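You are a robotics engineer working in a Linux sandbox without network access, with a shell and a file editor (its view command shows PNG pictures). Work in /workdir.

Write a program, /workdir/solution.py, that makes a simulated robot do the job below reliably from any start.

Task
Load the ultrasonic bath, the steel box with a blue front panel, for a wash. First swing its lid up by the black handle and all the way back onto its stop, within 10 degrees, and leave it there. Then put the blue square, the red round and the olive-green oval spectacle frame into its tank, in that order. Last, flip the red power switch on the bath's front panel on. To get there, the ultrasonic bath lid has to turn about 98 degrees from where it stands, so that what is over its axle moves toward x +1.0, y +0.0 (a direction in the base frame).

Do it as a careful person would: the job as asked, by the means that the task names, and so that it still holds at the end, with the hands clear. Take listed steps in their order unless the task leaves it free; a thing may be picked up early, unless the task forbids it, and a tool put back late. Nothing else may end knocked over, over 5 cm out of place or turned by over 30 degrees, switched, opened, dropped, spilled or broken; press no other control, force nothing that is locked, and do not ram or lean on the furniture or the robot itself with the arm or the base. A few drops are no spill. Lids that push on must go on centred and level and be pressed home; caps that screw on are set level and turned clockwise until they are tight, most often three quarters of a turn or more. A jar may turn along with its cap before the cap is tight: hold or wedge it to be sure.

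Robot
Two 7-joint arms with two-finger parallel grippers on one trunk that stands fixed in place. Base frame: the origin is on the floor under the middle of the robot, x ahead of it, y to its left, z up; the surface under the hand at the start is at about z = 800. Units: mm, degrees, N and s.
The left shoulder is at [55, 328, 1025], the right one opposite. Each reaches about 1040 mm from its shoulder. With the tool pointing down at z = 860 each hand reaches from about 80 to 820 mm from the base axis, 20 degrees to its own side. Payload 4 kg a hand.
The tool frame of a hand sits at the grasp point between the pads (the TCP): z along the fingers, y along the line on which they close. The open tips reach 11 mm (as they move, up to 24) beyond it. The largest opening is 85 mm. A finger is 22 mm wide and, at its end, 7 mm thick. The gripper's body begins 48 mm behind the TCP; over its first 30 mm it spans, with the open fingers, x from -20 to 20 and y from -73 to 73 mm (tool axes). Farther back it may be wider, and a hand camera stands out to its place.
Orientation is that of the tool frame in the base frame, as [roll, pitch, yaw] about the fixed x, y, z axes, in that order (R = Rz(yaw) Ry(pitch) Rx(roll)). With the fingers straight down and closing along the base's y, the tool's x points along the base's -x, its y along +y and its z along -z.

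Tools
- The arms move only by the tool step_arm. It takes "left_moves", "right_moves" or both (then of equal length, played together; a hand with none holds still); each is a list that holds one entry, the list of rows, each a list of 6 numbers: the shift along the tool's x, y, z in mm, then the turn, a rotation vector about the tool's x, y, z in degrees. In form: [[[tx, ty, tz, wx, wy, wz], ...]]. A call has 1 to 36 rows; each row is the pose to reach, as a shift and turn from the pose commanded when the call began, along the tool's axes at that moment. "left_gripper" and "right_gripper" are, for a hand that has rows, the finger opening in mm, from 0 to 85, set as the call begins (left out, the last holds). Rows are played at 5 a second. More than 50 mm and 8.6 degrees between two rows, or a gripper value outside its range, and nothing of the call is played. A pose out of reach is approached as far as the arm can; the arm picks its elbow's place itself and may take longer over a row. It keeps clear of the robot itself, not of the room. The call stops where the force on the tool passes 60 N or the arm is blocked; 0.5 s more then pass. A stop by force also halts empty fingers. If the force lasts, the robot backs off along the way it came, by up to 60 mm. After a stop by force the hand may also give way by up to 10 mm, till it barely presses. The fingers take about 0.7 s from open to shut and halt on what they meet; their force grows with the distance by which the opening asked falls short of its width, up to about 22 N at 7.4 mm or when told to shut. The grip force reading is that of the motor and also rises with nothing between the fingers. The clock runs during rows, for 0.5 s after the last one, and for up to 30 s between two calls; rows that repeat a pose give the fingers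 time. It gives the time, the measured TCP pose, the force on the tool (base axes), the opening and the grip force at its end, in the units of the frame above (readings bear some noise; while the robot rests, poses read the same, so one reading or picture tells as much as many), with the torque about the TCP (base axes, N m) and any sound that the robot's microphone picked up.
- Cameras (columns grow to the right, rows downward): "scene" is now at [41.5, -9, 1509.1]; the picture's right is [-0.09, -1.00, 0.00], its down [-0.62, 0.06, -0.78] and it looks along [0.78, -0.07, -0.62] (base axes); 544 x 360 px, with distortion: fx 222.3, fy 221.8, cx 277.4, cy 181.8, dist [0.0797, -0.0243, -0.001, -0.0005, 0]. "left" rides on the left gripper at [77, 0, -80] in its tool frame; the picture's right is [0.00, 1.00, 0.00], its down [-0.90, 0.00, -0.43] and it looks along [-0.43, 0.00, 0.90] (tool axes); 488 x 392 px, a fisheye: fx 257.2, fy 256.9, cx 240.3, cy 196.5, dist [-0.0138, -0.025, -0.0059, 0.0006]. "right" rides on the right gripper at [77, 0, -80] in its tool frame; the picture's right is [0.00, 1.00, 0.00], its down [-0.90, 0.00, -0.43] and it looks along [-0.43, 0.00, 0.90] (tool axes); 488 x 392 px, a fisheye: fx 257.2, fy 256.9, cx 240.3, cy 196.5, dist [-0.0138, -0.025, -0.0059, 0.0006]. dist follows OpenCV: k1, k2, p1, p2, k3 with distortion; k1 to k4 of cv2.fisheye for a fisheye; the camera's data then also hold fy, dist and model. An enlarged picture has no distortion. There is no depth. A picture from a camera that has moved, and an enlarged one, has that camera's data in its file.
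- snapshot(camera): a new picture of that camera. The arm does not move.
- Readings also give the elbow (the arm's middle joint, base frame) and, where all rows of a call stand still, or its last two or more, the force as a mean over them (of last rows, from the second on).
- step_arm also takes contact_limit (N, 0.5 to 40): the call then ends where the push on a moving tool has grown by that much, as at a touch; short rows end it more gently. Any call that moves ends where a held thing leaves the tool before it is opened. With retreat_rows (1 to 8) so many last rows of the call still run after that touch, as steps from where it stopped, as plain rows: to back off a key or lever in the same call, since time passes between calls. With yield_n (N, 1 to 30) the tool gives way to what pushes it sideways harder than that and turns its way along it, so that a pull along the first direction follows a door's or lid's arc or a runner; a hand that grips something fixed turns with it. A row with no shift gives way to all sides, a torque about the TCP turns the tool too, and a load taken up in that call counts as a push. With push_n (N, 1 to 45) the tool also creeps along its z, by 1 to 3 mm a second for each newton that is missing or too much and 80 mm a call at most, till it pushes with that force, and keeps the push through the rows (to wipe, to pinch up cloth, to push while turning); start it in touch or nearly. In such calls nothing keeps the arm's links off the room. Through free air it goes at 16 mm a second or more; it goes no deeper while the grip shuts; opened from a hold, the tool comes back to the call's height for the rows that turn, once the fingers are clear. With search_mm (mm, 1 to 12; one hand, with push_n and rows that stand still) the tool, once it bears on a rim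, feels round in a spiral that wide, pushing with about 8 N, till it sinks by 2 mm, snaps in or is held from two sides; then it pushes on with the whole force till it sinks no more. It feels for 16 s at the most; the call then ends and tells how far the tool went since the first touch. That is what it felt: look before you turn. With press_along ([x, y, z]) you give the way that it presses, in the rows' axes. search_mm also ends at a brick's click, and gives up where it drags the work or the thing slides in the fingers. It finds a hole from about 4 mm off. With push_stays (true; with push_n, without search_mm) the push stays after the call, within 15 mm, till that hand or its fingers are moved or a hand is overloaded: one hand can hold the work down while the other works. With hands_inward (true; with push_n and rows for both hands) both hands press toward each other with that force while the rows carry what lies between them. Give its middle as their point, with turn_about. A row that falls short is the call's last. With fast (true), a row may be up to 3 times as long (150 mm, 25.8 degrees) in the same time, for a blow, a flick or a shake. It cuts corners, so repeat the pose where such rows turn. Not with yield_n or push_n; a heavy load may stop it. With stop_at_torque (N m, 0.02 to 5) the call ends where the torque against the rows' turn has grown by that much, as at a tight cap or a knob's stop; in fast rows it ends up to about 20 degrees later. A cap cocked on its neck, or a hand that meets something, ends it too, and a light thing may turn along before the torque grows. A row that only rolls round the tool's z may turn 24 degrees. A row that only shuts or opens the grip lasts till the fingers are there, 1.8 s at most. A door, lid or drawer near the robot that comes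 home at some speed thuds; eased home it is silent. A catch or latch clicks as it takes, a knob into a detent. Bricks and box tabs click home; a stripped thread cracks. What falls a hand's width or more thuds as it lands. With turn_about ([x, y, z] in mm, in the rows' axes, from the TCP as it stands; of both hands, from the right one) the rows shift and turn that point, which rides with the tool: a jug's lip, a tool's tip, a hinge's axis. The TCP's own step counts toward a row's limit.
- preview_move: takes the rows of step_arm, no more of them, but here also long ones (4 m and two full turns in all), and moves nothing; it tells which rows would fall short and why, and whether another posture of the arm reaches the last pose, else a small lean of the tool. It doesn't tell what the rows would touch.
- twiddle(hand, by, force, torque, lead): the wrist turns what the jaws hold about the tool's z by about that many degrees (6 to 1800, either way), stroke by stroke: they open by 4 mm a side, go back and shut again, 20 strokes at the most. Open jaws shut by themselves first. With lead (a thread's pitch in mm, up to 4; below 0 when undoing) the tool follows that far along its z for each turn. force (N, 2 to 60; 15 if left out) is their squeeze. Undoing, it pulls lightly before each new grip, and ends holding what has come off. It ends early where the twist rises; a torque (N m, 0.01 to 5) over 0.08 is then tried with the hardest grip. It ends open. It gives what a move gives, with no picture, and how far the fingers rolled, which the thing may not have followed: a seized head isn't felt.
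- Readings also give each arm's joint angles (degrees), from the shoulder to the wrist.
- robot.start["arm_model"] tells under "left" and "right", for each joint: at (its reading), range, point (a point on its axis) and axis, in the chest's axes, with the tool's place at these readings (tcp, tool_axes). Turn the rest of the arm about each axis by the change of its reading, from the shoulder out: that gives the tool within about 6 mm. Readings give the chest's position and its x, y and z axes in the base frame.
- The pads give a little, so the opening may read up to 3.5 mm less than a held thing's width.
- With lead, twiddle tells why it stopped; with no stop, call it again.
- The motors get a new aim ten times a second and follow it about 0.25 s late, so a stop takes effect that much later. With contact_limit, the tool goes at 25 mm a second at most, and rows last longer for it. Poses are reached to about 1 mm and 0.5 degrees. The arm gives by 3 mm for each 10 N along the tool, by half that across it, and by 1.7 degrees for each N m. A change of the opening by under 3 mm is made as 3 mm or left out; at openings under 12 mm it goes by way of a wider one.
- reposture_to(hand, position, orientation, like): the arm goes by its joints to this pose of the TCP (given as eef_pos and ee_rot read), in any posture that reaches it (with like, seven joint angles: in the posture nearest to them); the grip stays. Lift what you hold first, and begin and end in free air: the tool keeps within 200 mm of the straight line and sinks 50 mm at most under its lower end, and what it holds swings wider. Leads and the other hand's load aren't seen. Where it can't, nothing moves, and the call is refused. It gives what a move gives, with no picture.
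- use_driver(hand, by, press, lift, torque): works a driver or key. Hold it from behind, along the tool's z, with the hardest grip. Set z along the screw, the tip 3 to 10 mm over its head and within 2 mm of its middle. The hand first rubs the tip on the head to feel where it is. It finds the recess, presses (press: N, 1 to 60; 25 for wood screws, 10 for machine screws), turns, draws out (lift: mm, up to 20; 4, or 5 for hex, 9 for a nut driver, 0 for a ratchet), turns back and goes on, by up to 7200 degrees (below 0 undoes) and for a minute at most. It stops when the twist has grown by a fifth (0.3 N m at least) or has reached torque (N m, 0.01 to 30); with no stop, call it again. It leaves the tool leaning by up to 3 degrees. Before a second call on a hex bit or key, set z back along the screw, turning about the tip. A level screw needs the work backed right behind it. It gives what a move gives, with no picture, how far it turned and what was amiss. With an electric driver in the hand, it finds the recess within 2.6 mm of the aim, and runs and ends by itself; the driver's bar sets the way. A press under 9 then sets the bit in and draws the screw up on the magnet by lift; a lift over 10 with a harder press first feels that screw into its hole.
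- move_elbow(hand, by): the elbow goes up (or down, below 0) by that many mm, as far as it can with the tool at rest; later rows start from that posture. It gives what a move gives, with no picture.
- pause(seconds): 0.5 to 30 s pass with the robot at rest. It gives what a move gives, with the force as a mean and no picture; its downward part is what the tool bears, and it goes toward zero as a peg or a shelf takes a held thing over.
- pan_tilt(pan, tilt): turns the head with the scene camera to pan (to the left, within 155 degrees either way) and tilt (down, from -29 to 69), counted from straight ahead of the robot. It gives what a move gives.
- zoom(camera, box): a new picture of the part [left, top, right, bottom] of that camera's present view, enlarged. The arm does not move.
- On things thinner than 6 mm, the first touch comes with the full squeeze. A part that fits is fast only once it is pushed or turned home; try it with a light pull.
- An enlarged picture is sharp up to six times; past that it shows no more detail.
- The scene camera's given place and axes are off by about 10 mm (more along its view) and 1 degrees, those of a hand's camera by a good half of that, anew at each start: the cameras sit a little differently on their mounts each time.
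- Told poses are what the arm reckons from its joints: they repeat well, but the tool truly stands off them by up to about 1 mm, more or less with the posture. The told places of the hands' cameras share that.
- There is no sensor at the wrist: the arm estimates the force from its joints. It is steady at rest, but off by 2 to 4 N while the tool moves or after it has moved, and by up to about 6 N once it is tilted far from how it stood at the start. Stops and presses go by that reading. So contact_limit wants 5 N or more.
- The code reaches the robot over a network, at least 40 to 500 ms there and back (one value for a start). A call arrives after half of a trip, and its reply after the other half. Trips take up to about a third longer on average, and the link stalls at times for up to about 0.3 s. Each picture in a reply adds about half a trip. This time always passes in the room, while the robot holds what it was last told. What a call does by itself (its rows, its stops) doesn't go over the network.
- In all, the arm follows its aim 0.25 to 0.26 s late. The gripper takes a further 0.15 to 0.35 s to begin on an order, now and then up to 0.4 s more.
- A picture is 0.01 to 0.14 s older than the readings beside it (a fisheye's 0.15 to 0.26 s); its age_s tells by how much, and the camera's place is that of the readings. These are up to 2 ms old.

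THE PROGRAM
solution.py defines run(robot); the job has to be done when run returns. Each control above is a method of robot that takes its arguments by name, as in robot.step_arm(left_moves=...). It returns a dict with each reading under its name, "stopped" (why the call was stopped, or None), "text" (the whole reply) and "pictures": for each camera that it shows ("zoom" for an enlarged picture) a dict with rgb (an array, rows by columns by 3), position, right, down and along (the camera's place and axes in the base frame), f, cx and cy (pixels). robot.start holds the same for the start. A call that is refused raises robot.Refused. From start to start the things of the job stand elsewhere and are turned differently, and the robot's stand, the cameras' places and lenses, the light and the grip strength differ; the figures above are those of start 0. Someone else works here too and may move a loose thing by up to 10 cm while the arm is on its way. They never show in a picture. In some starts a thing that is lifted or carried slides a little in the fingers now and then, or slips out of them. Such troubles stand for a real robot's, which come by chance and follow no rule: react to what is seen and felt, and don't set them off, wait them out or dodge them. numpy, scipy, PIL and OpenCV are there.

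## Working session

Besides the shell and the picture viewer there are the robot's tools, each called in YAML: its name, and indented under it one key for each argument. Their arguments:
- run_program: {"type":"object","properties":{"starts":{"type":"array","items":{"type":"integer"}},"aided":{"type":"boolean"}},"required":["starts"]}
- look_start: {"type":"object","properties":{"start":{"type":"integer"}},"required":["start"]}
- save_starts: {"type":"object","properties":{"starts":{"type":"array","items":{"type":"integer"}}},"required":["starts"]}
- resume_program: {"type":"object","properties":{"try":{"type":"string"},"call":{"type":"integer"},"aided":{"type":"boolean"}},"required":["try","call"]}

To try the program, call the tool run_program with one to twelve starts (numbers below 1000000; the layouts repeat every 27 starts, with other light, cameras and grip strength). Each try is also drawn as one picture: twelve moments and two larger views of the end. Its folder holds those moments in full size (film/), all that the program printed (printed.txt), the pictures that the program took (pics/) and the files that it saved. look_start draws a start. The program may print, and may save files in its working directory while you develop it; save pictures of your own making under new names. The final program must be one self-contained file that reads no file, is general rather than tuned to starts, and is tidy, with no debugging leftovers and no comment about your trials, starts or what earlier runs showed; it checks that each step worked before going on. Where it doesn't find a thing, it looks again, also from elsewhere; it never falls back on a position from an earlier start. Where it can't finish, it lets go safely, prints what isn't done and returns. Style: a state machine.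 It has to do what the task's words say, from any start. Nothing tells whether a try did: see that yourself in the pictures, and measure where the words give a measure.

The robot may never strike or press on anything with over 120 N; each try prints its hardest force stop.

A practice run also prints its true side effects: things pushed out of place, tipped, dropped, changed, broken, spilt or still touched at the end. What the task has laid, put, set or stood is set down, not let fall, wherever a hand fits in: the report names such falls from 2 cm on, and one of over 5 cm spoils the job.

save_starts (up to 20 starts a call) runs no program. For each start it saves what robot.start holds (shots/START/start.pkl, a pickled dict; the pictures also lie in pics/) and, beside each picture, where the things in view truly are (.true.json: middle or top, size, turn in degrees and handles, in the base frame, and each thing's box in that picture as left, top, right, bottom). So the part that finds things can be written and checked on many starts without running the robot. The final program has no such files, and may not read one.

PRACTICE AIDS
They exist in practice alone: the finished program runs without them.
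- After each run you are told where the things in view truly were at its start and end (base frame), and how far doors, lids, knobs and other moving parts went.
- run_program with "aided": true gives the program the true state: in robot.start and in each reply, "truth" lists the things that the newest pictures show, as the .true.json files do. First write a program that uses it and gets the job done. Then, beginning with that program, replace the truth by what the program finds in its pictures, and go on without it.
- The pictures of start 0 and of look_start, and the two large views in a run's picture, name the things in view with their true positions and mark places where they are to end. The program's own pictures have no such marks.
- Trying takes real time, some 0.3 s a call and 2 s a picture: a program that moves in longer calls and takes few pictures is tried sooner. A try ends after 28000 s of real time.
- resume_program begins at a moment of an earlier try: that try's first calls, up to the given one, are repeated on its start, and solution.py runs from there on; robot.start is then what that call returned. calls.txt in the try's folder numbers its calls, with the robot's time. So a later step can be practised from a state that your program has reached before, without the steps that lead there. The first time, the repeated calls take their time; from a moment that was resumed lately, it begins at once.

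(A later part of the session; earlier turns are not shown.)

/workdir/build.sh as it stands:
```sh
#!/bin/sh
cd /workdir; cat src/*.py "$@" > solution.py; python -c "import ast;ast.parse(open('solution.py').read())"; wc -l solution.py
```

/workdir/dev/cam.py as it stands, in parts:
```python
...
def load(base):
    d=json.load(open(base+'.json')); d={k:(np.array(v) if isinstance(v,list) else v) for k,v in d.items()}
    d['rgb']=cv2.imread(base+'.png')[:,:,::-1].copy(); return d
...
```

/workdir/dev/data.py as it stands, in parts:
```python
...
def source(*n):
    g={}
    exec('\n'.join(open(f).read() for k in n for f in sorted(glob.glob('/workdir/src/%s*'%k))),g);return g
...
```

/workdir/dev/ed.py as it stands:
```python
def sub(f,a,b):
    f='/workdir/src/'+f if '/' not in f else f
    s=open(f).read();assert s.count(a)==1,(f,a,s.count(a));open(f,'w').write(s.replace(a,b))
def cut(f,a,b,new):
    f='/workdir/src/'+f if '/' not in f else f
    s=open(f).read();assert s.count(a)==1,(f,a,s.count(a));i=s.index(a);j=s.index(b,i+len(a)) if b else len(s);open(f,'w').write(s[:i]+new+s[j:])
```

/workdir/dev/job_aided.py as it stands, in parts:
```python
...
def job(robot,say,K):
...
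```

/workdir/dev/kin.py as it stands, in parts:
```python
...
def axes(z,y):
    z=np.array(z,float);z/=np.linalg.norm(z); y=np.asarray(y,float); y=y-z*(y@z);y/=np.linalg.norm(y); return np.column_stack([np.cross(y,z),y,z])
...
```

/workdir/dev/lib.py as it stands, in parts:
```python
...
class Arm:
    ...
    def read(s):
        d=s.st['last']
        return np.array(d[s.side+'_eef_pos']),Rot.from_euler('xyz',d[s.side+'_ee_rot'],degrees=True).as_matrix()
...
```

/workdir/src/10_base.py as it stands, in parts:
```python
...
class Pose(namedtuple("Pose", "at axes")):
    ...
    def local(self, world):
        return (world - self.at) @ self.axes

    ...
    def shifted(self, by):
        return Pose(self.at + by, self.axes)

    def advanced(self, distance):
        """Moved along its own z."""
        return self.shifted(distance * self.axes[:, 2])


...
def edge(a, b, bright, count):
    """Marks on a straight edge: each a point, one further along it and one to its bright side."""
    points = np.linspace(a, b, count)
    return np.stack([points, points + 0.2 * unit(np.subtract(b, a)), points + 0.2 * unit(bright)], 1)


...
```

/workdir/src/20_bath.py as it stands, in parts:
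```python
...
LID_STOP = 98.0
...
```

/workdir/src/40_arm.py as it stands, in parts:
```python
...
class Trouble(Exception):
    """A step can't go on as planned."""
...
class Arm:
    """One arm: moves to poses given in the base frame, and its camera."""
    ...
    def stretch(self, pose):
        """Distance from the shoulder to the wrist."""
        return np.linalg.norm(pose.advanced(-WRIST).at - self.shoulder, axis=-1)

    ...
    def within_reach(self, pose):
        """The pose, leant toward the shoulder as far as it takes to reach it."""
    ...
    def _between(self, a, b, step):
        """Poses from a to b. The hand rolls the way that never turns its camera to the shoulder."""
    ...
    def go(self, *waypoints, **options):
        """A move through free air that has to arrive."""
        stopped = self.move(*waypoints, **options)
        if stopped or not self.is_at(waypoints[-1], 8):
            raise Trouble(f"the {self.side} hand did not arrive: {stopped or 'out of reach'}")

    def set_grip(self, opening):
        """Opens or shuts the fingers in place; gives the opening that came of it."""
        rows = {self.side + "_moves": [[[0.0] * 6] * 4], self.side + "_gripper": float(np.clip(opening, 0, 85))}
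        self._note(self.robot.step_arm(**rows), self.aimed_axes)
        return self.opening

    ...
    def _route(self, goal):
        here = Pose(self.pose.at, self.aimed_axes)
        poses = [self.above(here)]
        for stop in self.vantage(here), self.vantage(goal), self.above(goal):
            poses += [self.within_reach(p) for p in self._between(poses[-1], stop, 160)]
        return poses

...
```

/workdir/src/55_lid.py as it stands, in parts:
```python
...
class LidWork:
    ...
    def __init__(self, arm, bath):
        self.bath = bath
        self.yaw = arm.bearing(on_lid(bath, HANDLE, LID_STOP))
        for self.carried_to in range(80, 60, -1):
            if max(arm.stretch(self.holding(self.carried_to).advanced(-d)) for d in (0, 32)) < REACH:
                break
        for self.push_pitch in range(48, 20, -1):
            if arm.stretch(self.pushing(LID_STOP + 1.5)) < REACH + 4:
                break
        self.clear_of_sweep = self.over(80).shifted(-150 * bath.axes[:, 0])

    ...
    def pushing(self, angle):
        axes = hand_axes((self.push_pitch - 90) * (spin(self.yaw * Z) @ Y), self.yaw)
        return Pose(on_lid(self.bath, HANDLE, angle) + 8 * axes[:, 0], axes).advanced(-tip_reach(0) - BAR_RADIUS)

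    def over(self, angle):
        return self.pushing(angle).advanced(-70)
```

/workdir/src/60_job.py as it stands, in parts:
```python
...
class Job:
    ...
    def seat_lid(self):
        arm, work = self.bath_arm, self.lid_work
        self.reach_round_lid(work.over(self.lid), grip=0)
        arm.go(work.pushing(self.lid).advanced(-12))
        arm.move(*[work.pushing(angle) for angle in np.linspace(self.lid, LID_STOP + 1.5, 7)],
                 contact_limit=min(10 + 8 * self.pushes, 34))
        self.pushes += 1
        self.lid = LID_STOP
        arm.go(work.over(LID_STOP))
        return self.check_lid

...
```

run_program:
  starts: [19,20,21,22,23,24,25,26]

```text
start 19: the program ran to its end; ended at 236 s after 122 calls; force stops 0; side effects: none; picture: runs/013_start19/film.png
truly, at the start (base frame, mm): ultrasonic bath lid middle [613.0, -150.0, 985.0], turned to -0.0 degrees (shut 0.0, open 98.0); square spectacle frame middle [527.0, 180.0, 825.0], turned -90.0 degrees; round spectacle frame middle [587.0, 180.0, 827.0], turned -90.0 degrees; oval spectacle frame middle [648.0, 180.0, 824.0], turned -90.0 degrees; ultrasonic bath power switch middle [476.0, -15.0, 845.0], turned to -0.0 degrees (shut 0.0, open 20.0); ultrasonic bath start button middle [478.0, -270.0, 856.0], slid to -0.0 (shut 0.0, open 4.0); blow-off stand air button middle [585.0, 350.0, 846.0], slid to -0.0 (shut 0.0, open 4.0); measuring jug middle [581.0, -470.0, 872.0], turned -90.0 degrees; right temple middle [533.0, 176.0, 830.0], turned to 0.0 degrees (shut 0.0, open 90.0); left temple middle [542.0, 183.0, 830.0], turned to 8.0 degrees (shut 8.0, open 90.0); ultrasonic bath timer middle [473.0, -88.0, 847.0], turned to 0.0 degrees (shut 0.0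, open 90.0); right temple middle [593.0, 176.0, 830.0], turned to 0.0 degrees (shut 0.0, open 90.0); unwashed dish middle [561.0, 180.0, 811.0], turned -90.0 degrees; left temple middle [602.0, 183.0, 830.0], turned to 8.0 degrees (shut 8.0, open 90.0); right temple middle [653.0, 176.0, 829.0], turned to -0.0 degrees (shut 0.0, open 90.0); left temple middle [663.0, 183.0, 829.0], turned to 8.0 degrees (shut 8.0, open 90.0)
truly, at the end (base frame, mm): ultrasonic bath lid middle [763.0, -150.0, 1121.0], turned to 98.0 degrees (shut 0.0, open 98.0); square spectacle frame middle [606.0, -216.0, 915.0], turned -178.0 degrees; ultrasonic tank middle [615.0, -150.0, 934.0], turned -90.0 degrees; round spectacle frame middle [605.0, -147.0, 917.0], turned -179.0 degrees; oval spectacle frame middle [609.0, -71.0, 914.0], turned -179.0 degrees; ultrasonic bath power switch middle [476.0, -15.0, 847.0], turned to 20.0 degrees (shut 0.0, open 20.0); measuring jug middle [581.0, -470.0, 872.0], turned -90.0 degrees; blow-off stand air button middle [585.0, 350.0, 846.0], slid to -0.0 (shut 0.0, open 4.0); ultrasonic bath start button middle [478.0, -270.0, 856.0], slid to -0.0 (shut 0.0, open 4.0); left temple middle [609.0, -231.0, 920.0], turned to 8.0 degrees (shut 8.0, open 90.0); right temple middle [602.0, -221.0, 920.0], turned to 0.0 degrees (shut 0.0, open 90.0); plano lens blank middle [325.0, 770.0, 804.0], turned 90.0 degrees; sponge middle [715.0, -460.0, 816.0]
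truly, parts that move: ultrasonic bath lid turns from 0 (shut) to 98 (open) degrees: -0 at the start, -0 to 98 on the way, 98 at the end; ultrasonic bath power switch turns from 0 (shut) to 20 (open) degrees: -0 at the start, -0 to 20 on the way, 20 at the end; ultrasonic bath start button slides from 0 (shut) to 4 (open) mm: -0 at the start, -0 to -0 on the way, -0 at the end; blow-off stand air button slides from 0 (shut) to 4 (open) mm: -0 at the start, -0 to -0 on the way, -0 at the end; right temple turns from 0 (shut) to 90 (open) degrees: 0 at the start, 0 to 0 on the way, 0 at the end; left temple turns from 8 (shut) to 90 (open) degrees: 8 at the start, 8 to 8 on the way, 8 at the end; ultrasonic bath timer turns from 0 (shut) to 90 (open) degrees: 0 at the start, 0 to 0 on the way, 0 at the end; right temple turns from 0 (shut) to 90 (open) degrees: 0 at the start, 0 to 0 on the way, 0 at the end
Done.

start 20: the program ran to its end; ended at 238 s after 120 calls; force stops 0; side effects: none; picture: runs/013_start20/film.png
truly, at the start (base frame, mm): ultrasonic bath lid middle [663.0, -200.0, 985.0], turned to -0.0 degrees (shut 0.0, open 98.0); square spectacle frame middle [358.0, 130.0, 825.0], turned -90.0 degrees; round spectacle frame middle [418.0, 130.0, 827.0], turned -90.0 degrees; oval spectacle frame middle [479.0, 130.0, 824.0], turned -90.0 degrees; ultrasonic bath power switch middle [526.0, -65.0, 845.0], turned to -0.0 degrees (shut 0.0, open 20.0); ultrasonic bath start button middle [528.0, -320.0, 856.0], slid to -0.0 (shut 0.0, open 4.0); measuring jug middle [412.0, -520.0, 872.0], turned -90.0 degrees; left temple middle [373.0, 133.0, 830.0], turned to 8.0 degrees (shut 8.0, open 90.0); right temple middle [364.0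, 126.0, 830.0], turned to 0.0 degrees (shut 0.0, open 90.0); left temple middle [433.0, 133.0, 830.0], turned to 8.0 degrees (shut 8.0, open 90.0); right temple middle [424.0, 126.0, 830.0], turned to 0.0 degrees (shut 0.0, open 90.0); ultrasonic bath timer middle [523.0, -138.0, 847.0], turned to 0.0 degrees (shut 0.0, open 90.0); left temple middle [494.0, 133.0, 829.0], turned to 8.0 degrees (shut 8.0, open 90.0); right temple middle [484.0, 126.0, 829.0], turned to -0.0 degrees (shut 0.0, open 90.0); unwashed dish middle [392.0, 130.0, 811.0], turned -90.0 degrees; blow-off stand air button middle [635.0, 300.0, 846.0], slid to -0.0 (shut 0.0, open 4.0)
truly, at the end (base frame, mm): ultrasonic bath lid middle [813.0, -200.0, 1121.0], turned to 98.0 degrees (shut 0.0, open 98.0); square spectacle frame middle [657.0, -264.0, 915.0], turned -176.0 degrees; ultrasonic tank middle [665.0, -200.0, 934.0], turned -90.0 degrees; round spectacle frame middle [664.0, -192.0, 917.0], turned -174.0 degrees; oval spectacle frame middle [656.0, -122.0, 914.0], turned -176.0 degrees; ultrasonic bath power switch middle [526.0, -65.0, 847.0], turned to 20.0 degrees (shut 0.0, open 20.0); measuring jug middle [412.0, -520.0, 872.0], turned -90.0 degrees; ultrasonic bath start button middle [528.0, -320.0, 856.0], slid to -0.0 (shut 0.0, open 4.0); plano lens blank middle [375.0, 720.0, 804.0], turned 90.0 degrees; left temple middle [661.0, -279.0, 920.0], turned to 8.0 degrees (shut 8.0, open 90.0); right temple middle [653.0, -270.0, 920.0], turned to 0.0 degrees (shut 0.0, open 90.0); blow-off stand air button middle [635.0, 300.0, 846.0], slid to -0.0 (shut 0.0, open 4.0)
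truly, parts that move: ultrasonic bath lid turns from 0 (shut) to 98 (open) degrees: -0 at the start, -0 to 98 on the way, 98 at the end; ultrasonic bath power switch turns from 0 (shut) to 20 (open) degrees: -0 at the start, -0 to 20 on the way, 20 at the end; ultrasonic bath start button slides from 0 (shut) to 4 (open) mm: -0 at the start, -0 to -0 on the way, -0 at the end; left temple turns from 8 (shut) to 90 (open) degrees: 8 at the start, 8 to 8 on the way, 8 at the end; right temple turns from 0 (shut) to 90 (open) degrees: 0 at the start, 0 to 0 on the way, 0 at the end; left temple turns from 8 (shut) to 90 (open) degrees: 8 at the start, 8 to 8 on the way, 8 at the end; right temple turns from 0 (shut) to 90 (open) degrees: 0 at the start, 0 to 0 on the way, 0 at the end; ultrasonic bath timer turns from 0 (shut) to 90 (open) degrees: 0 at the start, 0 to 0 on the way, 0 at the end
Done.

start 21: the program ran to its end; ended at 260 s after 120 calls; force stops 0; side effects: none; picture: runs/013_start21/film.png
truly, at the start (base frame, mm): ultrasonic bath lid middle [663.0, -200.0, 985.0], turned to -0.0 degrees (shut 0.0, open 98.0); square spectacle frame middle [507.0, 130.0, 825.0], turned -90.0 degrees; round spectacle frame middle [567.0, 130.0, 827.0], turned -90.0 degrees; oval spectacle frame middle [628.0, 130.0, 824.0], turned -90.0 degrees; ultrasonic bath power switch middle [526.0, -65.0, 845.0], turned to -0.0 degrees (shut 0.0, open 20.0); ultrasonic bath start button middle [528.0, -320.0, 856.0], slid to -0.0 (shut 0.0, open 4.0); measuring jug middle [561.0, -520.0, 872.0], turned -90.0 degrees; ultrasonic bath timer middle [523.0, -138.0, 847.0], turned to 0.0 degrees (shut 0.0, open 90.0); blow-off stand air button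 middle [635.0, 300.0, 846.0], slid to -0.0 (shut 0.0, open 4.0); left temple middle [522.0, 133.0, 830.0], turned to 8.0 degrees (shut 8.0, open 90.0); right temple middle [513.0, 126.0, 830.0], turned to 0.0 degrees (shut 0.0, open 90.0); right temple middle [573.0, 126.0, 830.0], turned to 0.0 degrees (shut 0.0, open 90.0); left temple middle [582.0, 133.0, 830.0], turned to 8.0 degrees (shut 8.0, open 90.0); unwashed dish middle [541.0, 130.0, 811.0], turned -90.0 degrees; right temple middle [633.0, 126.0, 829.0], turned to -0.0 degrees (shut 0.0, open 90.0)
truly, at the end (base frame, mm): ultrasonic bath lid middle [813.0, -200.0, 1121.0], turned to 98.0 degrees (shut 0.0, open 98.0); square spectacle frame middle [656.0, -265.0, 915.0], turned -177.0 degrees; ultrasonic tank middle [665.0, -200.0, 934.0], turned -90.0 degrees; round spectacle frame middle [657.0, -194.0, 917.0], turned -178.0 degrees; oval spectacle frame middle [656.0, -124.0, 914.0], turned -175.0 degrees; ultrasonic bath power switch middle [526.0, -65.0, 847.0], turned to 20.0 degrees (shut 0.0, open 20.0); measuring jug middle [561.0, -520.0, 872.0], turned -90.0 degrees; ultrasonic bath start button middle [528.0, -320.0, 856.0], slid to -0.0 (shut 0.0, open 4.0); plano lens blank middle [375.0, 720.0, 804.0], turned 90.0 degrees; left temple middle [660.0, -280.0, 920.0], turned to 8.0 degrees (shut 8.0, open 90.0); right temple middle [652.0, -271.0, 920.0], turned to 0.0 degrees (shut 0.0, open 90.0); blow-off stand air button middle [635.0, 300.0, 846.0], slid to -0.0 (shut 0.0, open 4.0)
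truly, parts that move: ultrasonic bath lid turns from 0 (shut) to 98 (open) degrees: -0 at the start, -0 to 98 on the way, 98 at the end; ultrasonic bath power switch turns from 0 (shut) to 20 (open) degrees: -0 at the start, -0 to 20 on the way, 20 at the end; ultrasonic bath start button slides from 0 (shut) to 4 (open) mm: -0 at the start, -0 to -0 on the way, -0 at the end; ultrasonic bath timer turns from 0 (shut) to 90 (open) degrees: 0 at the start, 0 to 0 on the way, 0 at the end; blow-off stand air button slides from 0 (shut) to 4 (open) mm: -0 at the start, -0 to -0 on the way, -0 at the end; left temple turns from 8 (shut) to 90 (open) degrees: 8 at the start, 8 to 8 on the way, 8 at the end; right temple turns from 0 (shut) to 90 (open) degrees: 0 at the start, 0 to 0 on the way, 0 at the end; right temple turns from 0 (shut) to 90 (open) degrees: 0 at the start, 0 to 0 on the way, 0 at the end
Done.

start 22: the program ran to its end; ended at 245 s after 120 calls; force stops 0; side effects: none; picture: runs/013_start22/film.png
truly, at the start (base frame, mm): ultrasonic bath lid middle [613.0, -200.0, 985.0], turned to -0.0 degrees (shut 0.0, open 98.0); square spectacle frame middle [381.0, 207.0, 825.0], turned -90.0 degrees; round spectacle frame middle [441.0, 207.0, 827.0], turned -90.0 degrees; oval spectacle frame middle [502.0, 207.0, 824.0], turned -90.0 degrees; ultrasonic bath power switch middle [476.0, -65.0, 845.0], turned to -0.0 degrees (shut 0.0, open 20.0); measuring jug middle [435.0, -443.0, 872.0], turned -90.0 degrees; ultrasonic bath start button middle [478.0, -320.0, 856.0], slid to -0.0 (shut 0.0, open 4.0); left temple middle [396.0, 210.0, 830.0], turned to 8.0 degrees (shut 8.0, open 90.0); right temple middle [387.0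, 203.0, 830.0], turned to 0.0 degrees (shut 0.0, open 90.0); left temple middle [456.0, 210.0, 830.0], turned to 8.0 degrees (shut 8.0, open 90.0); right temple middle [447.0, 203.0, 830.0], turned to 0.0 degrees (shut 0.0, open 90.0); unwashed dish middle [415.0, 207.0, 811.0], turned -90.0 degrees; right temple middle [507.0, 203.0, 829.0], turned to -0.0 degrees (shut 0.0, open 90.0); left temple middle [517.0, 210.0, 829.0], turned to 8.0 degrees (shut 8.0, open 90.0); blow-off stand air button middle [585.0, 300.0, 846.0], slid to -0.0 (shut 0.0, open 4.0); ultrasonic bath timer middle [473.0, -138.0, 847.0], turned to 0.0 degrees (shut 0.0, open 90.0)
truly, at the end (base frame, mm): ultrasonic bath lid middle [763.0, -200.0, 1121.0], turned to 98.0 degrees (shut 0.0, open 98.0); square spectacle frame middle [606.0, -265.0, 915.0], turned -177.0 degrees; ultrasonic tank middle [615.0, -200.0, 934.0], turned -90.0 degrees; round spectacle frame middle [606.0, -193.0, 917.0], turned -177.0 degrees; oval spectacle frame middle [608.0, -122.0, 914.0], turned -177.0 degrees; ultrasonic bath power switch middle [476.0, -65.0, 847.0], turned to 20.0 degrees (shut 0.0, open 20.0); measuring jug middle [435.0, -443.0, 872.0], turned -90.0 degrees; ultrasonic bath start button middle [478.0, -320.0, 856.0], slid to -0.0 (shut 0.0, open 4.0); left temple middle [610.0, -280.0, 920.0], turned to 8.0 degrees (shut 8.0, open 90.0); right temple middle [602.0, -271.0, 920.0], turned to 0.0 degrees (shut 0.0, open 90.0); plano lens blank middle [325.0, 720.0, 804.0], turned 90.0 degrees; blow-off stand air button middle [585.0, 300.0, 846.0], slid to -0.0 (shut 0.0, open 4.0); left temple middle [610.0, -208.0, 919.0], turned to 8.0 degrees (shut 8.0, open 90.0); right temple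 middle [602.0, -198.0, 920.0], turned to 0.0 degrees (shut 0.0, open 90.0); sponge middle [715.0, -510.0, 816.0]
truly, parts that move: ultrasonic bath lid turns from 0 (shut) to 98 (open) degrees: -0 at the start, -0 to 98 on the way, 98 at the end; ultrasonic bath power switch turns from 0 (shut) to 20 (open) degrees: -0 at the start, -0 to 20 on the way, 20 at the end; ultrasonic bath start button slides from 0 (shut) to 4 (open) mm: -0 at the start, -0 to -0 on the way, -0 at the end; left temple turns from 8 (shut) to 90 (open) degrees: 8 at the start, 8 to 8 on the way, 8 at the end; right temple turns from 0 (shut) to 90 (open) degrees: 0 at the start, 0 to 0 on the way, 0 at the end; left temple turns from 8 (shut) to 90 (open) degrees: 8 at the start, 8 to 8 on the way, 8 at the end; right temple turns from 0 (shut) to 90 (open) degrees: 0 at the start, 0 to 0 on the way, 0 at the end; right temple turns from 0 (shut) to 90 (open) degrees: -0 at the start, -0 to -0 on the way, -0 at the end
Done.

start 23: the program ran to its end; ended at 251 s after 120 calls; force stops 0; side effects: none; picture: runs/013_start23/film.png
truly, at the start (base frame, mm): ultrasonic bath lid middle [663.0, -250.0, 985.0], turned to -0.0 degrees (shut 0.0, open 98.0); square spectacle frame middle [431.0, 135.0, 825.0], turned -90.0 degrees; round spectacle frame middle [491.0, 135.0, 827.0], turned -90.0 degrees; oval spectacle frame middle [552.0, 135.0, 824.0], turned -90.0 degrees; ultrasonic bath power switch middle [526.0, -115.0, 845.0], turned to -0.0 degrees (shut 0.0, open 20.0); ultrasonic bath start button middle [528.0, -370.0, 856.0], slid to -0.0 (shut 0.0, open 4.0); measuring jug middle [485.0, -516.0, 872.0], turned -90.0 degrees; ultrasonic bath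 timer middle [523.0, -188.0, 847.0], turned to 0.0 degrees (shut 0.0, open 90.0); left temple middle [446.0, 138.0, 830.0], turned to 8.0 degrees (shut 8.0, open 90.0); right temple middle [437.0, 131.0, 830.0], turned to 0.0 degrees (shut 0.0, open 90.0); left temple middle [506.0, 138.0, 830.0], turned to 8.0 degrees (shut 8.0, open 90.0); right temple middle [497.0, 131.0, 830.0], turned to 0.0 degrees (shut 0.0, open 90.0); unwashed dish middle [465.0, 135.0, 811.0], turned -90.0 degrees; blow-off stand air button middle [635.0, 250.0, 846.0], slid to -0.0 (shut 0.0, open 4.0); right temple middle [557.0, 131.0, 829.0], turned to -0.0 degrees (shut 0.0, open 90.0); left temple middle [567.0, 138.0, 829.0], turned to 8.0 degrees (shut 8.0, open 90.0)
truly, at the end (base frame, mm): ultrasonic bath lid middle [807.0, -250.0, 1122.0], turned to 95.4 degrees (shut 0.0, open 98.0); square spectacle frame middle [656.0, -314.0, 915.0], turned -177.0 degrees; ultrasonic tank middle [665.0, -250.0, 934.0], turned -90.0 degrees; round spectacle frame middle [655.0, -242.0, 917.0], turned -173.0 degrees; oval spectacle frame middle [656.0, -170.0, 914.0], turned -177.0 degrees; ultrasonic bath power switch middle [526.0, -115.0, 847.0], turned to 20.0 degrees (shut 0.0, open 20.0); measuring jug middle [485.0, -516.0, 872.0], turned -90.0 degrees; ultrasonic bath start button middle [528.0, -370.0, 856.0], slid to -0.0 (shut 0.0, open 4.0); plano lens blank middle [375.0, 670.0, 804.0], turned 90.0 degrees; left temple middle [659.0, -329.0, 920.0], turned to 8.0 degrees (shut 8.0, open 90.0); right temple middle [652.0, -319.0, 920.0], turned to 0.0 degrees (shut 0.0, open 90.0); left temple middle [660.0, -257.0, 920.0], turned to 8.0 degrees (shut 8.0, open 90.0); right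 temple middle [652.0, -248.0, 920.0], turned to 0.1 degrees (shut 0.0, open 90.0)
truly, parts that move: ultrasonic bath lid turns from 0 (shut) to 98 (open) degrees: -0 at the start, -0 to 97.6 on the way, 95.4 at the end; ultrasonic bath power switch turns from 0 (shut) to 20 (open) degrees: -0 at the start, -0 to 20 on the way, 20 at the end; ultrasonic bath start button slides from 0 (shut) to 4 (open) mm: -0 at the start, -0 to -0 on the way, -0 at the end; ultrasonic bath timer turns from 0 (shut) to 90 (open) degrees: 0 at the start, 0 to 0 on the way, 0 at the end; left temple turns from 8 (shut) to 90 (open) degrees: 8 at the start, 8 to 8 on the way, 8 at the end; right temple turns from 0 (shut) to 90 (open) degrees: 0 at the start, 0 to 0 on the way, 0 at the end; left temple turns from 8 (shut) to 90 (open) degrees: 8 at the start, 8 to 8 on the way, 8 at the end; right temple turns from 0 (shut) to 90 (open) degrees: 0 at the start, 0 to 0 on the way, 0 at the end
Done.

start 24: the program ran to its end; ended at 230 s after 120 calls; force stops 0; side effects: none; picture: runs/013_start24/film.png
truly, at the start (base frame, mm): ultrasonic bath lid middle [663.0, -150.0, 985.0], turned to -0.0 degrees (shut 0.0, open 98.0); square spectacle frame middle [395.0, 180.0, 825.0], turned -90.0 degrees; round spectacle frame middle [455.0, 180.0, 827.0], turned -90.0 degrees; oval spectacle frame middle [516.0, 180.0, 824.0], turned -90.0 degrees; ultrasonic bath power switch middle [526.0, -15.0, 845.0], turned to -0.0 degrees (shut 0.0, open 20.0); measuring jug middle [449.0, -470.0, 872.0], turned -90.0 degrees; ultrasonic bath start button middle [528.0, -270.0, 856.0], slid to -0.0 (shut 0.0, open 4.0); left temple middle [410.0, 183.0, 830.0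], turned to 8.0 degrees (shut 8.0, open 90.0); right temple middle [401.0, 176.0, 830.0], turned to 0.0 degrees (shut 0.0, open 90.0); left temple middle [470.0, 183.0, 830.0], turned to 8.0 degrees (shut 8.0, open 90.0); right temple middle [461.0, 176.0, 830.0], turned to 0.0 degrees (shut 0.0, open 90.0); unwashed dish middle [429.0, 180.0, 811.0], turned -90.0 degrees; right temple middle [521.0, 176.0, 829.0], turned to -0.0 degrees (shut 0.0, open 90.0); left temple middle [531.0, 183.0, 829.0], turned to 8.0 degrees (shut 8.0, open 90.0); blow-off stand air button middle [635.0, 350.0, 846.0], slid to -0.0 (shut 0.0, open 4.0); ultrasonic bath timer middle [523.0, -88.0, 847.0], turned to 0.0 degrees (shut 0.0, open 90.0)
truly, at the end (base frame, mm): ultrasonic bath lid middle [813.0, -150.0, 1121.0], turned to 98.0 degrees (shut 0.0, open 98.0); square spectacle frame middle [655.0, -214.0, 915.0], turned -177.0 degrees; ultrasonic tank middle [665.0, -150.0, 934.0], turned -90.0 degrees; round spectacle frame middle [654.0, -142.0, 917.0], turned -177.0 degrees; oval spectacle frame middle [654.0, -70.0, 914.0], turned -177.0 degrees; ultrasonic bath power switch middle [526.0, -15.0, 847.0], turned to 20.0 degrees (shut 0.0, open 20.0); measuring jug middle [449.0, -470.0, 872.0], turned -90.0 degrees; ultrasonic bath start button middle [528.0, -270.0, 856.0], slid to -0.0 (shut 0.0, open 4.0); blow-off stand air button middle [635.0, 350.0, 846.0], slid to -0.0 (shut 0.0, open 4.0); plano lens blank middle [375.0, 770.0, 804.0], turned 90.0 degrees; left temple middle [659.0, -229.0, 920.0], turned to 8.0 degrees (shut 8.0, open 90.0); right temple middle [652.0, -220.0, 920.0], turned to 0.0 degrees (shut 0.0, open 90.0)
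truly, parts that move: ultrasonic bath lid turns from 0 (shut) to 98 (open) degrees: -0 at the start, -0 to 98 on the way, 98 at the end; ultrasonic bath power switch turns from 0 (shut) to 20 (open) degrees: -0 at the start, -0 to 20 on the way, 20 at the end; ultrasonic bath start button slides from 0 (shut) to 4 (open) mm: -0 at the start, -0 to -0 on the way, -0 at the end; left temple turns from 8 (shut) to 90 (open) degrees: 8 at the start, 8 to 8 on the way, 8 at the end; right temple turns from 0 (shut) to 90 (open) degrees: 0 at the start, 0 to 0 on the way, 0 at the end; left temple turns from 8 (shut) to 90 (open) degrees: 8 at the start, 8 to 8 on the way, 8 at the end; right temple turns from 0 (shut) to 90 (open) degrees: 0 at the start, 0 to 0 on the way, 0 at the end; right temple turns from 0 (shut) to 90 (open) degrees: -0 at the start, -0 to -0 on the way, -0 at the end
Done.

start 25: the program ran to its end; ended at 254 s after 125 calls; force stops 0; side effects: none; picture: runs/013_start25/film.png
truly, at the start (base frame, mm): ultrasonic bath lid middle [613.0, -100.0, 985.0], turned to -0.0 degrees (shut 0.0, open 98.0); square spectacle frame middle [453.0, 230.0, 825.0], turned -90.0 degrees; round spectacle frame middle [513.0, 230.0, 827.0], turned -90.0 degrees; oval spectacle frame middle [574.0, 230.0, 824.0], turned -90.0 degrees; ultrasonic bath power switch middle [476.0, 35.0, 845.0], turned to -0.0 degrees (shut 0.0, open 20.0); measuring jug middle [507.0, -420.0, 872.0], turned -90.0 degrees; ultrasonic bath start button middle [478.0, -220.0, 856.0], slid to -0.0 (shut 0.0, open 4.0); right temple middle [459.0, 226.0, 830.0], turned to 0.0 degrees (shut 0.0, open 90.0); left temple middle [468.0, 233.0, 830.0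], turned to 8.0 degrees (shut 8.0, open 90.0); right temple middle [519.0, 226.0, 830.0], turned to 0.0 degrees (shut 0.0, open 90.0); left temple middle [528.0, 233.0, 830.0], turned to 8.0 degrees (shut 8.0, open 90.0); blow-off stand air button middle [585.0, 400.0, 846.0], slid to -0.0 (shut 0.0, open 4.0); unwashed dish middle [487.0, 230.0, 811.0], turned -90.0 degrees; right temple middle [579.0, 226.0, 829.0], turned to -0.0 degrees (shut 0.0, open 90.0); left temple middle [589.0, 233.0, 829.0], turned to 8.0 degrees (shut 8.0, open 90.0); ultrasonic bath timer middle [473.0, -38.0, 847.0], turned to 0.0 degrees (shut 0.0, open 90.0)
truly, at the end (base frame, mm): ultrasonic bath lid middle [763.0, -100.0, 1121.0], turned to 98.0 degrees (shut 0.0, open 98.0); square spectacle frame middle [607.0, -165.0, 915.0], turned -177.0 degrees; ultrasonic tank middle [615.0, -100.0, 934.0], turned -90.0 degrees; round spectacle frame middle [611.0, -96.0, 917.0], turned -174.0 degrees; oval spectacle frame middle [609.0, -22.0, 914.0], turned -174.0 degrees; ultrasonic bath power switch middle [476.0, 35.0, 847.0], turned to 20.0 degrees (shut 0.0, open 20.0); measuring jug middle [507.0, -420.0, 872.0], turned -90.0 degrees; blow-off stand air button middle [585.0, 400.0, 846.0], slid to -0.0 (shut 0.0, open 4.0); ultrasonic bath start button middle [478.0, -220.0, 856.0], slid to -0.0 (shut 0.0, open 4.0)
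truly, parts that move: ultrasonic bath lid turns from 0 (shut) to 98 (open) degrees: -0 at the start, -0 to 98 on the way, 98 at the end; ultrasonic bath power switch turns from 0 (shut) to 20 (open) degrees: -0 at the start, -0 to 20 on the way, 20 at the end; ultrasonic bath start button slides from 0 (shut) to 4 (open) mm: -0 at the start, -0 to -0 on the way, -0 at the end; right temple turns from 0 (shut) to 90 (open) degrees: 0 at the start, 0 to 0 on the way, 0 at the end; left temple turns from 8 (shut) to 90 (open) degrees: 8 at the start, 8 to 8 on the way, 8 at the end; right temple turns from 0 (shut) to 90 (open) degrees: 0 at the start, 0 to 0 on the way, 0 at the end; left temple turns from 8 (shut) to 90 (open) degrees: 8 at the start, 8 to 8 on the way, 8 at the end; blow-off stand air button slides from 0 (shut) to 4 (open) mm: -0 at the start, -0 to -0 on the way, -0 at the end
Done.

start 26: the program ran to its end; ended at 227 s after 120 calls; force stops 0; side effects: none; picture: runs/013_start26/film.png
truly, at the start (base frame, mm): ultrasonic bath lid middle [613.0, -200.0, 985.0], turned to -0.0 degrees (shut 0.0, open 98.0); square spectacle frame middle [469.0, 130.0, 825.0], turned -90.0 degrees; round spectacle frame middle [529.0, 130.0, 827.0], turned -90.0 degrees; oval spectacle frame middle [590.0, 130.0, 824.0], turned -90.0 degrees; ultrasonic bath power switch middle [476.0, -65.0, 845.0], turned to -0.0 degrees (shut 0.0, open 20.0); ultrasonic bath start button middle [478.0, -320.0, 856.0], slid to -0.0 (shut 0.0, open 4.0); measuring jug middle [523.0, -520.0, 872.0], turned -90.0 degrees; blow-off stand air button middle [585.0, 300.0, 846.0], slid to -0.0 (shut 0.0, open 4.0); ultrasonic bath timer middle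 [473.0, -138.0, 847.0], turned to 0.0 degrees (shut 0.0, open 90.0); left temple middle [484.0, 133.0, 830.0], turned to 8.0 degrees (shut 8.0, open 90.0); right temple middle [475.0, 126.0, 830.0], turned to 0.0 degrees (shut 0.0, open 90.0); right temple middle [535.0, 126.0, 830.0], turned to 0.0 degrees (shut 0.0, open 90.0); left temple middle [544.0, 133.0, 830.0], turned to 8.0 degrees (shut 8.0, open 90.0); unwashed dish middle [503.0, 130.0, 811.0], turned -90.0 degrees; right temple middle [595.0, 126.0, 829.0], turned to -0.0 degrees (shut 0.0, open 90.0); left temple middle [605.0, 133.0, 829.0], turned to 8.0 degrees (shut 8.0, open 90.0)
truly, at the end (base frame, mm): ultrasonic bath lid middle [763.0, -200.0, 1121.0], turned to 98.0 degrees (shut 0.0, open 98.0); square spectacle frame middle [607.0, -264.0, 915.0], turned -177.0 degrees; ultrasonic tank middle [615.0, -200.0, 934.0], turned -90.0 degrees; round spectacle frame middle [606.0, -193.0, 917.0], turned -177.0 degrees; oval spectacle frame middle [605.0, -121.0, 914.0], turned -177.0 degrees; ultrasonic bath power switch middle [476.0, -65.0, 847.0], turned to 20.0 degrees (shut 0.0, open 20.0); measuring jug middle [523.0, -520.0, 872.0], turned -90.0 degrees; ultrasonic bath start button middle [478.0, -320.0, 856.0], slid to -0.0 (shut 0.0, open 4.0); left temple middle [611.0, -279.0, 920.0], turned to 8.0 degrees (shut 8.0, open 90.0); right temple middle [604.0, -270.0, 920.0], turned to 0.0 degrees (shut 0.0, open 90.0); plano lens blank middle [325.0, 720.0, 804.0], turned 90.0 degrees; blow-off stand air button middle [585.0, 300.0, 846.0], slid to -0.0 (shut 0.0, open 4.0); left temple middle [610.0, -207.0, 919.0], turned to 8.0 degrees (shut 8.0, open 90.0); sponge middle [715.0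, -510.0, 816.0]; right temple middle [603.0, -198.0, 920.0], turned to 0.0 degrees (shut 0.0, open 90.0)
truly, parts that move: ultrasonic bath lid turns from 0 (shut) to 98 (open) degrees: -0 at the start, -0 to 98 on the way, 98 at the end; ultrasonic bath power switch turns from 0 (shut) to 20 (open) degrees: -0 at the start, -0 to 20 on the way, 20 at the end; ultrasonic bath start button slides from 0 (shut) to 4 (open) mm: -0 at the start, -0 to -0 on the way, -0 at the end; blow-off stand air button slides from 0 (shut) to 4 (open) mm: -0 at the start, -0 to -0 on the way, -0 at the end; ultrasonic bath timer turns from 0 (shut) to 90 (open) degrees: 0 at the start, 0 to 0 on the way, 0 at the end; left temple turns from 8 (shut) to 90 (open) degrees: 8 at the start, 8 to 8 on the way, 8 at the end; right temple turns from 0 (shut) to 90 (open) degrees: 0 at the start, 0 to 0 on the way, 0 at the end; right temple turns from 0 (shut) to 90 (open) degrees: 0 at the start, 0 to 0 on the way, 0 at the end
Done.
```

```bash
cd /workdir && cat > dev/digest.py <<'EOF'
import sys,glob,re,collections
for d in sorted(sum([glob.glob(a) for a in sys.argv[1:]],[]),key=lambda s:(s.split('_')[0],int(s.split('start')[-1]))):
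    L=open(d+'/log.txt').read().split('\n');st='';q=collections.defaultdict(list);out=[];arms='';elb=[]
    for l in L:
        if l.startswith('# ====='): st=l.split()[2:];
        m=re.match(r'# (search|confirm)_frame (\w+) (\w+) frame ([\d.]+)',l)
        if m and len(st)>1 and m[3]==st[1]: q[st[0][:5]].append(float(m[4]))
        if l.startswith('# plan_transfer') and st[0]=='pick_frame': arms+=l.split()[2][0]
        if 'TROUBLE' in l: out.append(l[10:70])
        if l.startswith('# lid_angle'): q['lid'].append(float(l.split()[-1]) if 'None' not in l else -1)
        if l.startswith('# reds'): q['reds'].append(float(l.split()[2]))
        if 'reposture' in l or 'move_elbow' in l: q['rep'].append(1)
        m=re.search(r'elb (\d+)',l)
        if m: elb.append(int(m[1]))
    print(d.split('/')[-1],arms,' '.join('%s %.2f'%(k,min(q[k])) for k in('locat','view_','pick_','lift_','check') if q[k]),'lid',q['lid'],'reds',[int(x) for x in q['reds']],'rep',len(q['rep']),'elb',min(elb),out)
EOF
python dev/digest.py 'runs/01[23]*'; grep -n -A8 "== seat_lid" runs/013_start23/log.txt | cut -c1-170; grep -h -A8 "== seat_lid" runs/013_start21/log.txt | cut -c1-170
```

```text
012_start18 rrr locat 0.92 view_ 0.76 pick_ 0.76 lift_ 0.84 check 0.94 lid [75.98, 97.63] reds [840, 727] rep 2 elb 1202 []
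013_start19 rrl locat 0.90 view_ 0.80 pick_ 0.72 lift_ 0.92 check 0.94 lid [78.56, 97.9] reds [890, 557] rep 2 elb 1159 []
013_start20 rrr locat 0.93 view_ 0.82 pick_ 0.84 lift_ 0.88 check 0.95 lid [77.37, 98.13] reds [808, 465] rep 2 elb 1238 []
013_start21 rrr locat 0.93 view_ 0.80 pick_ 0.80 lift_ 0.87 check 0.93 lid [76.8, 98.05] reds [801, 791] rep 2 elb 1166 []
013_start22 rrr locat 0.94 view_ 0.71 pick_ 0.71 lift_ 0.88 check 0.94 lid [80.16, 98.09] reds [779, 876] rep 2 elb 1173 []
013_start23 rrr locat 0.93 view_ 0.76 pick_ 0.75 lift_ 0.90 check 0.93 lid [77.06, 95.48] reds [779, 413] rep 2 elb 1198 []
013_start24 rrr locat 0.93 view_ 0.77 pick_ 0.77 lift_ 0.88 check 0.94 lid [75.29, 98.14] reds [815, 828] rep 2 elb 1180 []
013_start25 rrl locat 0.93 view_ 0.81 pick_ 0.79 lift_ 0.92 check 0.94 lid [76.82, 98.04] reds [701, 829] rep 3 elb 1174 []
013_start26 rrr locat 0.93 view_ 0.81 pick_ 0.82 lift_ 0.95 check 0.92 lid [80.01, 97.88] reds [762, 531] rep 2 elb 1179 []
27:# ===== seat_lid square
28-19 step_arm right 48.8 [708.9, -255.2, 1311.7] F [1.4, -2.6, -1.0] w 0.0 q [ -1.  20. -15.  50.   9.  65.  -5.] elb 1421 []
29-20 step_arm right 49.9 [749.2, -251.8, 1270.1] F [0.7, 0.9, -0.1] w 0.0 q [ -0.  25. -14.  51.  10.  60.  -6.] elb 1407 []
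30-21 step_arm right 55.4 [850.0, -250.5, 1258.8] F [3.3, -0.2, 4.7] w 0.0 q [  4.  46. -12.  14.  11.  75.  -1.] elb 1316 ["stopped in row 7 (right hand): the force on t
31-22 step_arm right 56.6 [798.7, -255.6, 1300.0] F [1.6, -2.4, 1.7] w 0.0 q [  3.  38. -12.  21.  10.  77.  -2.] elb 1357 []
32-# ===== check_lid square
33-23 step_arm right 57.5 [799.1, -255.5, 1302.8] F [1.7, -1.5, 0.5] w 0.0 q [  3.  39. -12.  18.  10.  78.  -2.] elb 1353 []
34-25 snapshot ['taken']
35-# lid_angle  95.48
# ===== seat_lid square
19 step_arm right 49.1 [706.5, -210.8, 1311.9] F [-2.5, 0.0, 1.6] w 0.0 q [ -2.  21. -24.  50.  16.  65.  -9.] elb 1418 []
20 step_arm right 50.3 [747.6, -203.8, 1271.3] F [-2.4, 1.2, 0.9] w 0.0 q [ -0.  26. -23.  51.  17.  60. -10.] elb 1404 []
21 step_arm right 55.7 [847.1, -203.4, 1255.0] F [-4.2, 0.2, 1.3] w 0.0 q [  6.  46. -20.  15.  19.  74.  -3.] elb 1316 ["stopped in row 7 (right hand): the force on the 
22 step_arm right 57.0 [799.0, -210.0, 1303.4] F [-1.7, -0.1, -0.5] w 0.0 q [  4.  38. -21.  24.  18.  74.  -4.] elb 1359 []
# ===== check_lid square
23 step_arm right 58.1 [797.9, -210.8, 1304.8] F [-2.6, 1.2, 0.3] w 0.0 q [  4.  38. -21.  24.  18.  74.  -4.] elb 1360 []
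25 snapshot ['taken']
# lid_angle  98.05
```

View /workdir/runs/013_start25/film.png

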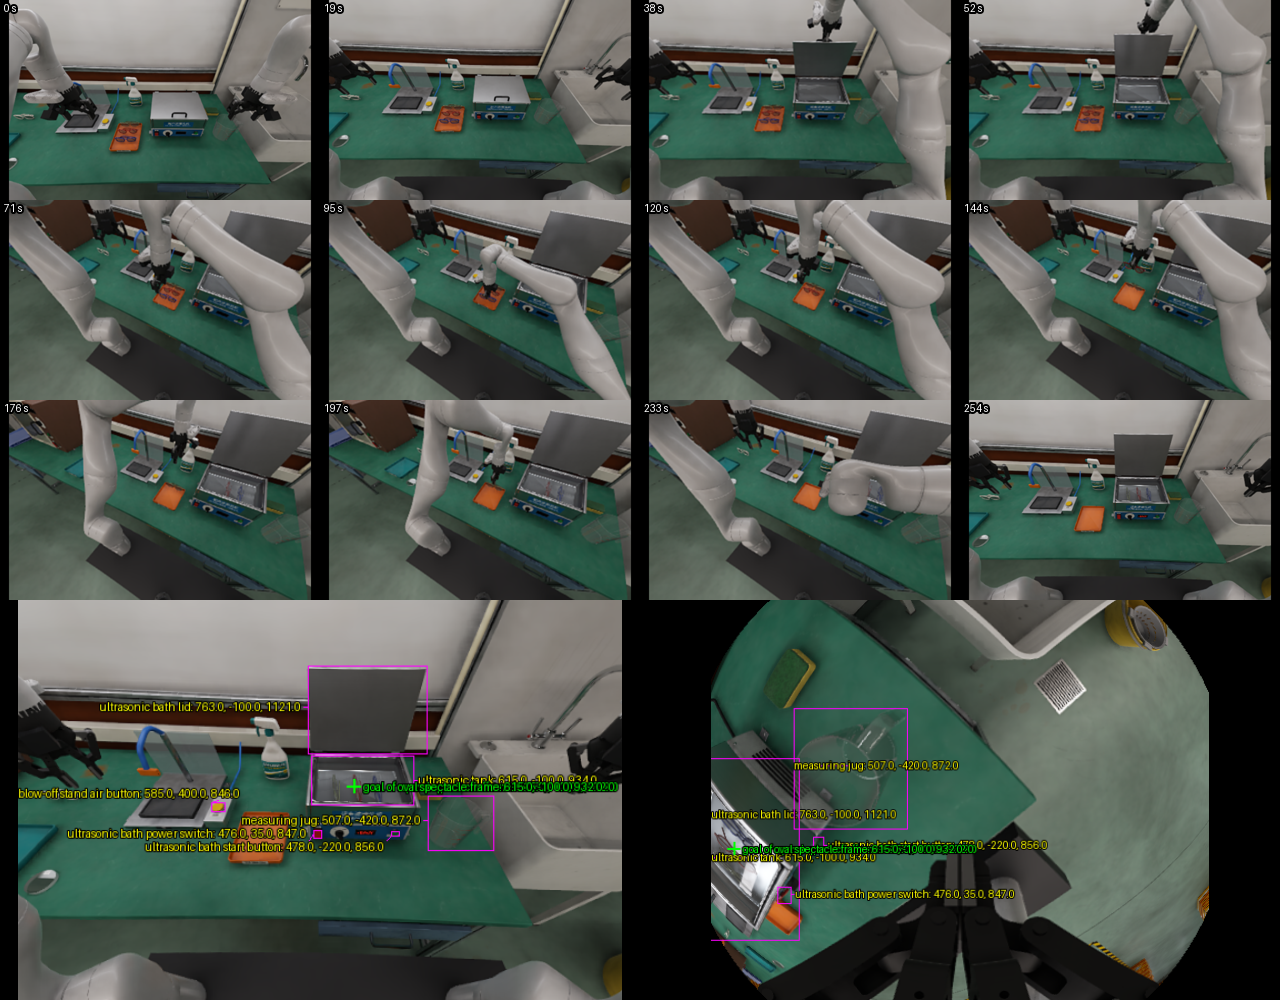

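```bash
cd /workdir/dev && cat > t12.py <<'EOF'
from data import *
g=source(10,20,30,40,50,55);Pose=g['Pose']
class R:pass
r=R();r.start=pickle.load(open('/workdir/shots/0/start.pkl','rb'));arm=g['Arm'](r,'right',dict(r.start))
for x in(615,665):
  for y in(-50,-100,-150,-200,-250):
    b=g['bath_pose']([x,y,800,0]);w=g['LidWork'](arm,b);o=[]
    for a in(90,95,98):
        P=w.pushing(a);e=P.local(g['on_lid'](b,g['lattice']([-136],np.arange(-60,60,.5),[188]),a));e=e[np.abs(e[:,1])<8]
        o.append((-11-e[:,0].max(),g['tip_reach'](0)-e[:,2].mean()))
    print(x,y,w.carried_to,w.push_pitch,np.round(o,1).tolist(),round(arm.stretch(w.pushing(98))),round(arm.stretch(w.over(98))))
EOF
python t12.py; cat kin.py | head -30
```

```text
615 -50 75 44 [[4.3, 33.4], [1.0, 33.9], [-1.0, 34.0]] 724 718
615 -100 77 46 [[5.4, 32.6], [2.2, 33.2], [0.1, 33.4]] 723 721
615 -150 78 47 [[6.0, 32.0], [2.9, 32.7], [0.8, 33.0]] 719 718
615 -200 79 48 [[6.7, 31.6], [3.5, 32.3], [1.5, 32.7]] 717 718
615 -250 80 48 [[6.9, 31.4], [3.7, 32.2], [1.8, 32.5]] 712 713
665 -50 71 37 [[-0.2, 34.1], [-3.5, 34.2], [-5.6, 34.1]] 721 703
665 -100 73 39 [[1.0, 33.5], [-2.3, 33.6], [-4.4, 33.6]] 721 706
665 -150 75 41 [[2.3, 32.9], [-1.0, 33.2], [-3.0, 33.3]] 722 711
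665 -200 76 42 [[3.0, 32.5], [-0.3, 32.9], [-2.3, 33.0]] 720 711
665 -250 77 43 [[3.8, 32.2], [0.5, 32.7], [-1.5, 32.8]] 721 713
import numpy as np,pickle
from scipy.spatial.transform import Rotation as Rot
from scipy.optimize import least_squares
np.set_printoptions(precision=0,suppress=True,linewidth=200)
M=pickle.load(open('/workdir/shots/0/start.pkl','rb'))['arm_model']
def fk(side,q):
    m=M[side];R=np.eye(3);t=np.array([0,0,1025.]);pts=[]
    for a,p,ax,qi in zip(m['at'],m['point'],m['axis'],q):
        p=np.array(p);pts.append(R@p+t)
        r=Rot.from_rotvec(np.array(ax)/np.linalg.norm(ax)*(qi-a),degrees=True).as_matrix()
        t=t+R@(p-r@p);R=R@r
    return R@np.array(m['tcp'])+t,R@np.array(m['tool_axes']).T,np.array(pts)
def ik(side,p,R,q0,wz=0.002):
    def f(q):
        a,A,pts=fk(side,q)
        return np.r_[a-p,Rot.from_matrix(R.T@A).as_rotvec(degrees=True)*5,wz*(pts[3,2]-1600)]
    r=least_squares(f,q0);return r.x,np.abs(r.fun[:6]).max()
def axes(z,y):
    z=np.array(z,float);z/=np.linalg.norm(z); y=np.asarray(y,float); y=y-z*(y@z);y/=np.linalg.norm(y); return np.column_stack([np.cross(y,z),y,z])
if __name__=='__main__':
  for side,sg in(('right',-1),('left',1)):
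    print(side)
    for p in[(350,330*sg,1100),(350,0,840),(340,230,840),(650,230,840),(665,-100,920),(665,-250,920),(450,400,840)]:
      for y in[(1,0,0),(-1,0,0)]:
        R=axes((0,0,-1),y)
        q0=[0,40,0,80,0,60,0] if side=='right' else [-160,-40,180,80,0,60,0]
        q,e=ik(side,np.array(p),R,q0)
        print(p,'tool x',R[:,0],(q+180)%360-180,'%.0f'%e,fk(side,q)[2][3])
```

View /workdir/runs/013_start23/pics/028_right.png

```text
The path /workdir/runs/013_start23/pics/028_right.png does not exist. Please provide a valid path.
```

```bash
cd /workdir/dev && python - <<'EOF'
from ed import *
f='55_lid.py'
sub(f,"        self.bath = bath\n","        self.arm, self.bath = arm, bath\n")
sub(f,"+ 8 * axes[:, 0], axes)","+ 10.5 * axes[:, 0], axes)")
cut(f,"    def over(self, angle):",None,'''    def over(self, angle, distance=70):
        """Drawn back from the handle and lifted off the lid's edge."""
        pose = self.pushing(angle).advanced(-distance)
        return self.arm.within_reach(pose.shifted(7 * pose.axes[:, 0]))
''')
sub('60_job.py',"        arm.go(work.over(LID_STOP))\n","        arm.go(work.over(LID_STOP, 6), work.over(LID_STOP))\n")
EOF
cat > sab_drop.py <<'EOF'
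def sabotage(robot,job,now):
    rng=np.random.default_rng(int(robot.start['pictures']['scene']['f']*10)+SEED);done=set();orig=Arm.travel
    def travel(self,goal,grip=None):
        if now[0].startswith('set_down_frame') and now[0] not in done:
            done.add(now[0]);route=self._route(goal);pts=[route[0]]
            for p in route[1:]: pts+=self._between(pts[-1],p,20)
            d=np.r_[0,np.cumsum([np.linalg.norm(a.at-b.at) for a,b in zip(pts,pts[1:])])];f=rng.uniform(*FRAC);k=np.searchsorted(d,f*d[-1])
            self.go(*pts[1:k+1:4],pts[k]);self.set_grip(self.opening+14);self.set_grip(0)
            print('practice drop',now[0].split()[1],'at',job.bath.local(self.pose.at).round());raise Trouble('practice drop')
        return orig(self,goal,grip)
    Arm.travel=travel
EOF
echo "SEED=0;FRAC=(0,1)" > cfg.py; cd ..; ./build.sh dev/spy.py dev/sab_drop.py dev/cfg.py
```

```text
1413 solution.py
```

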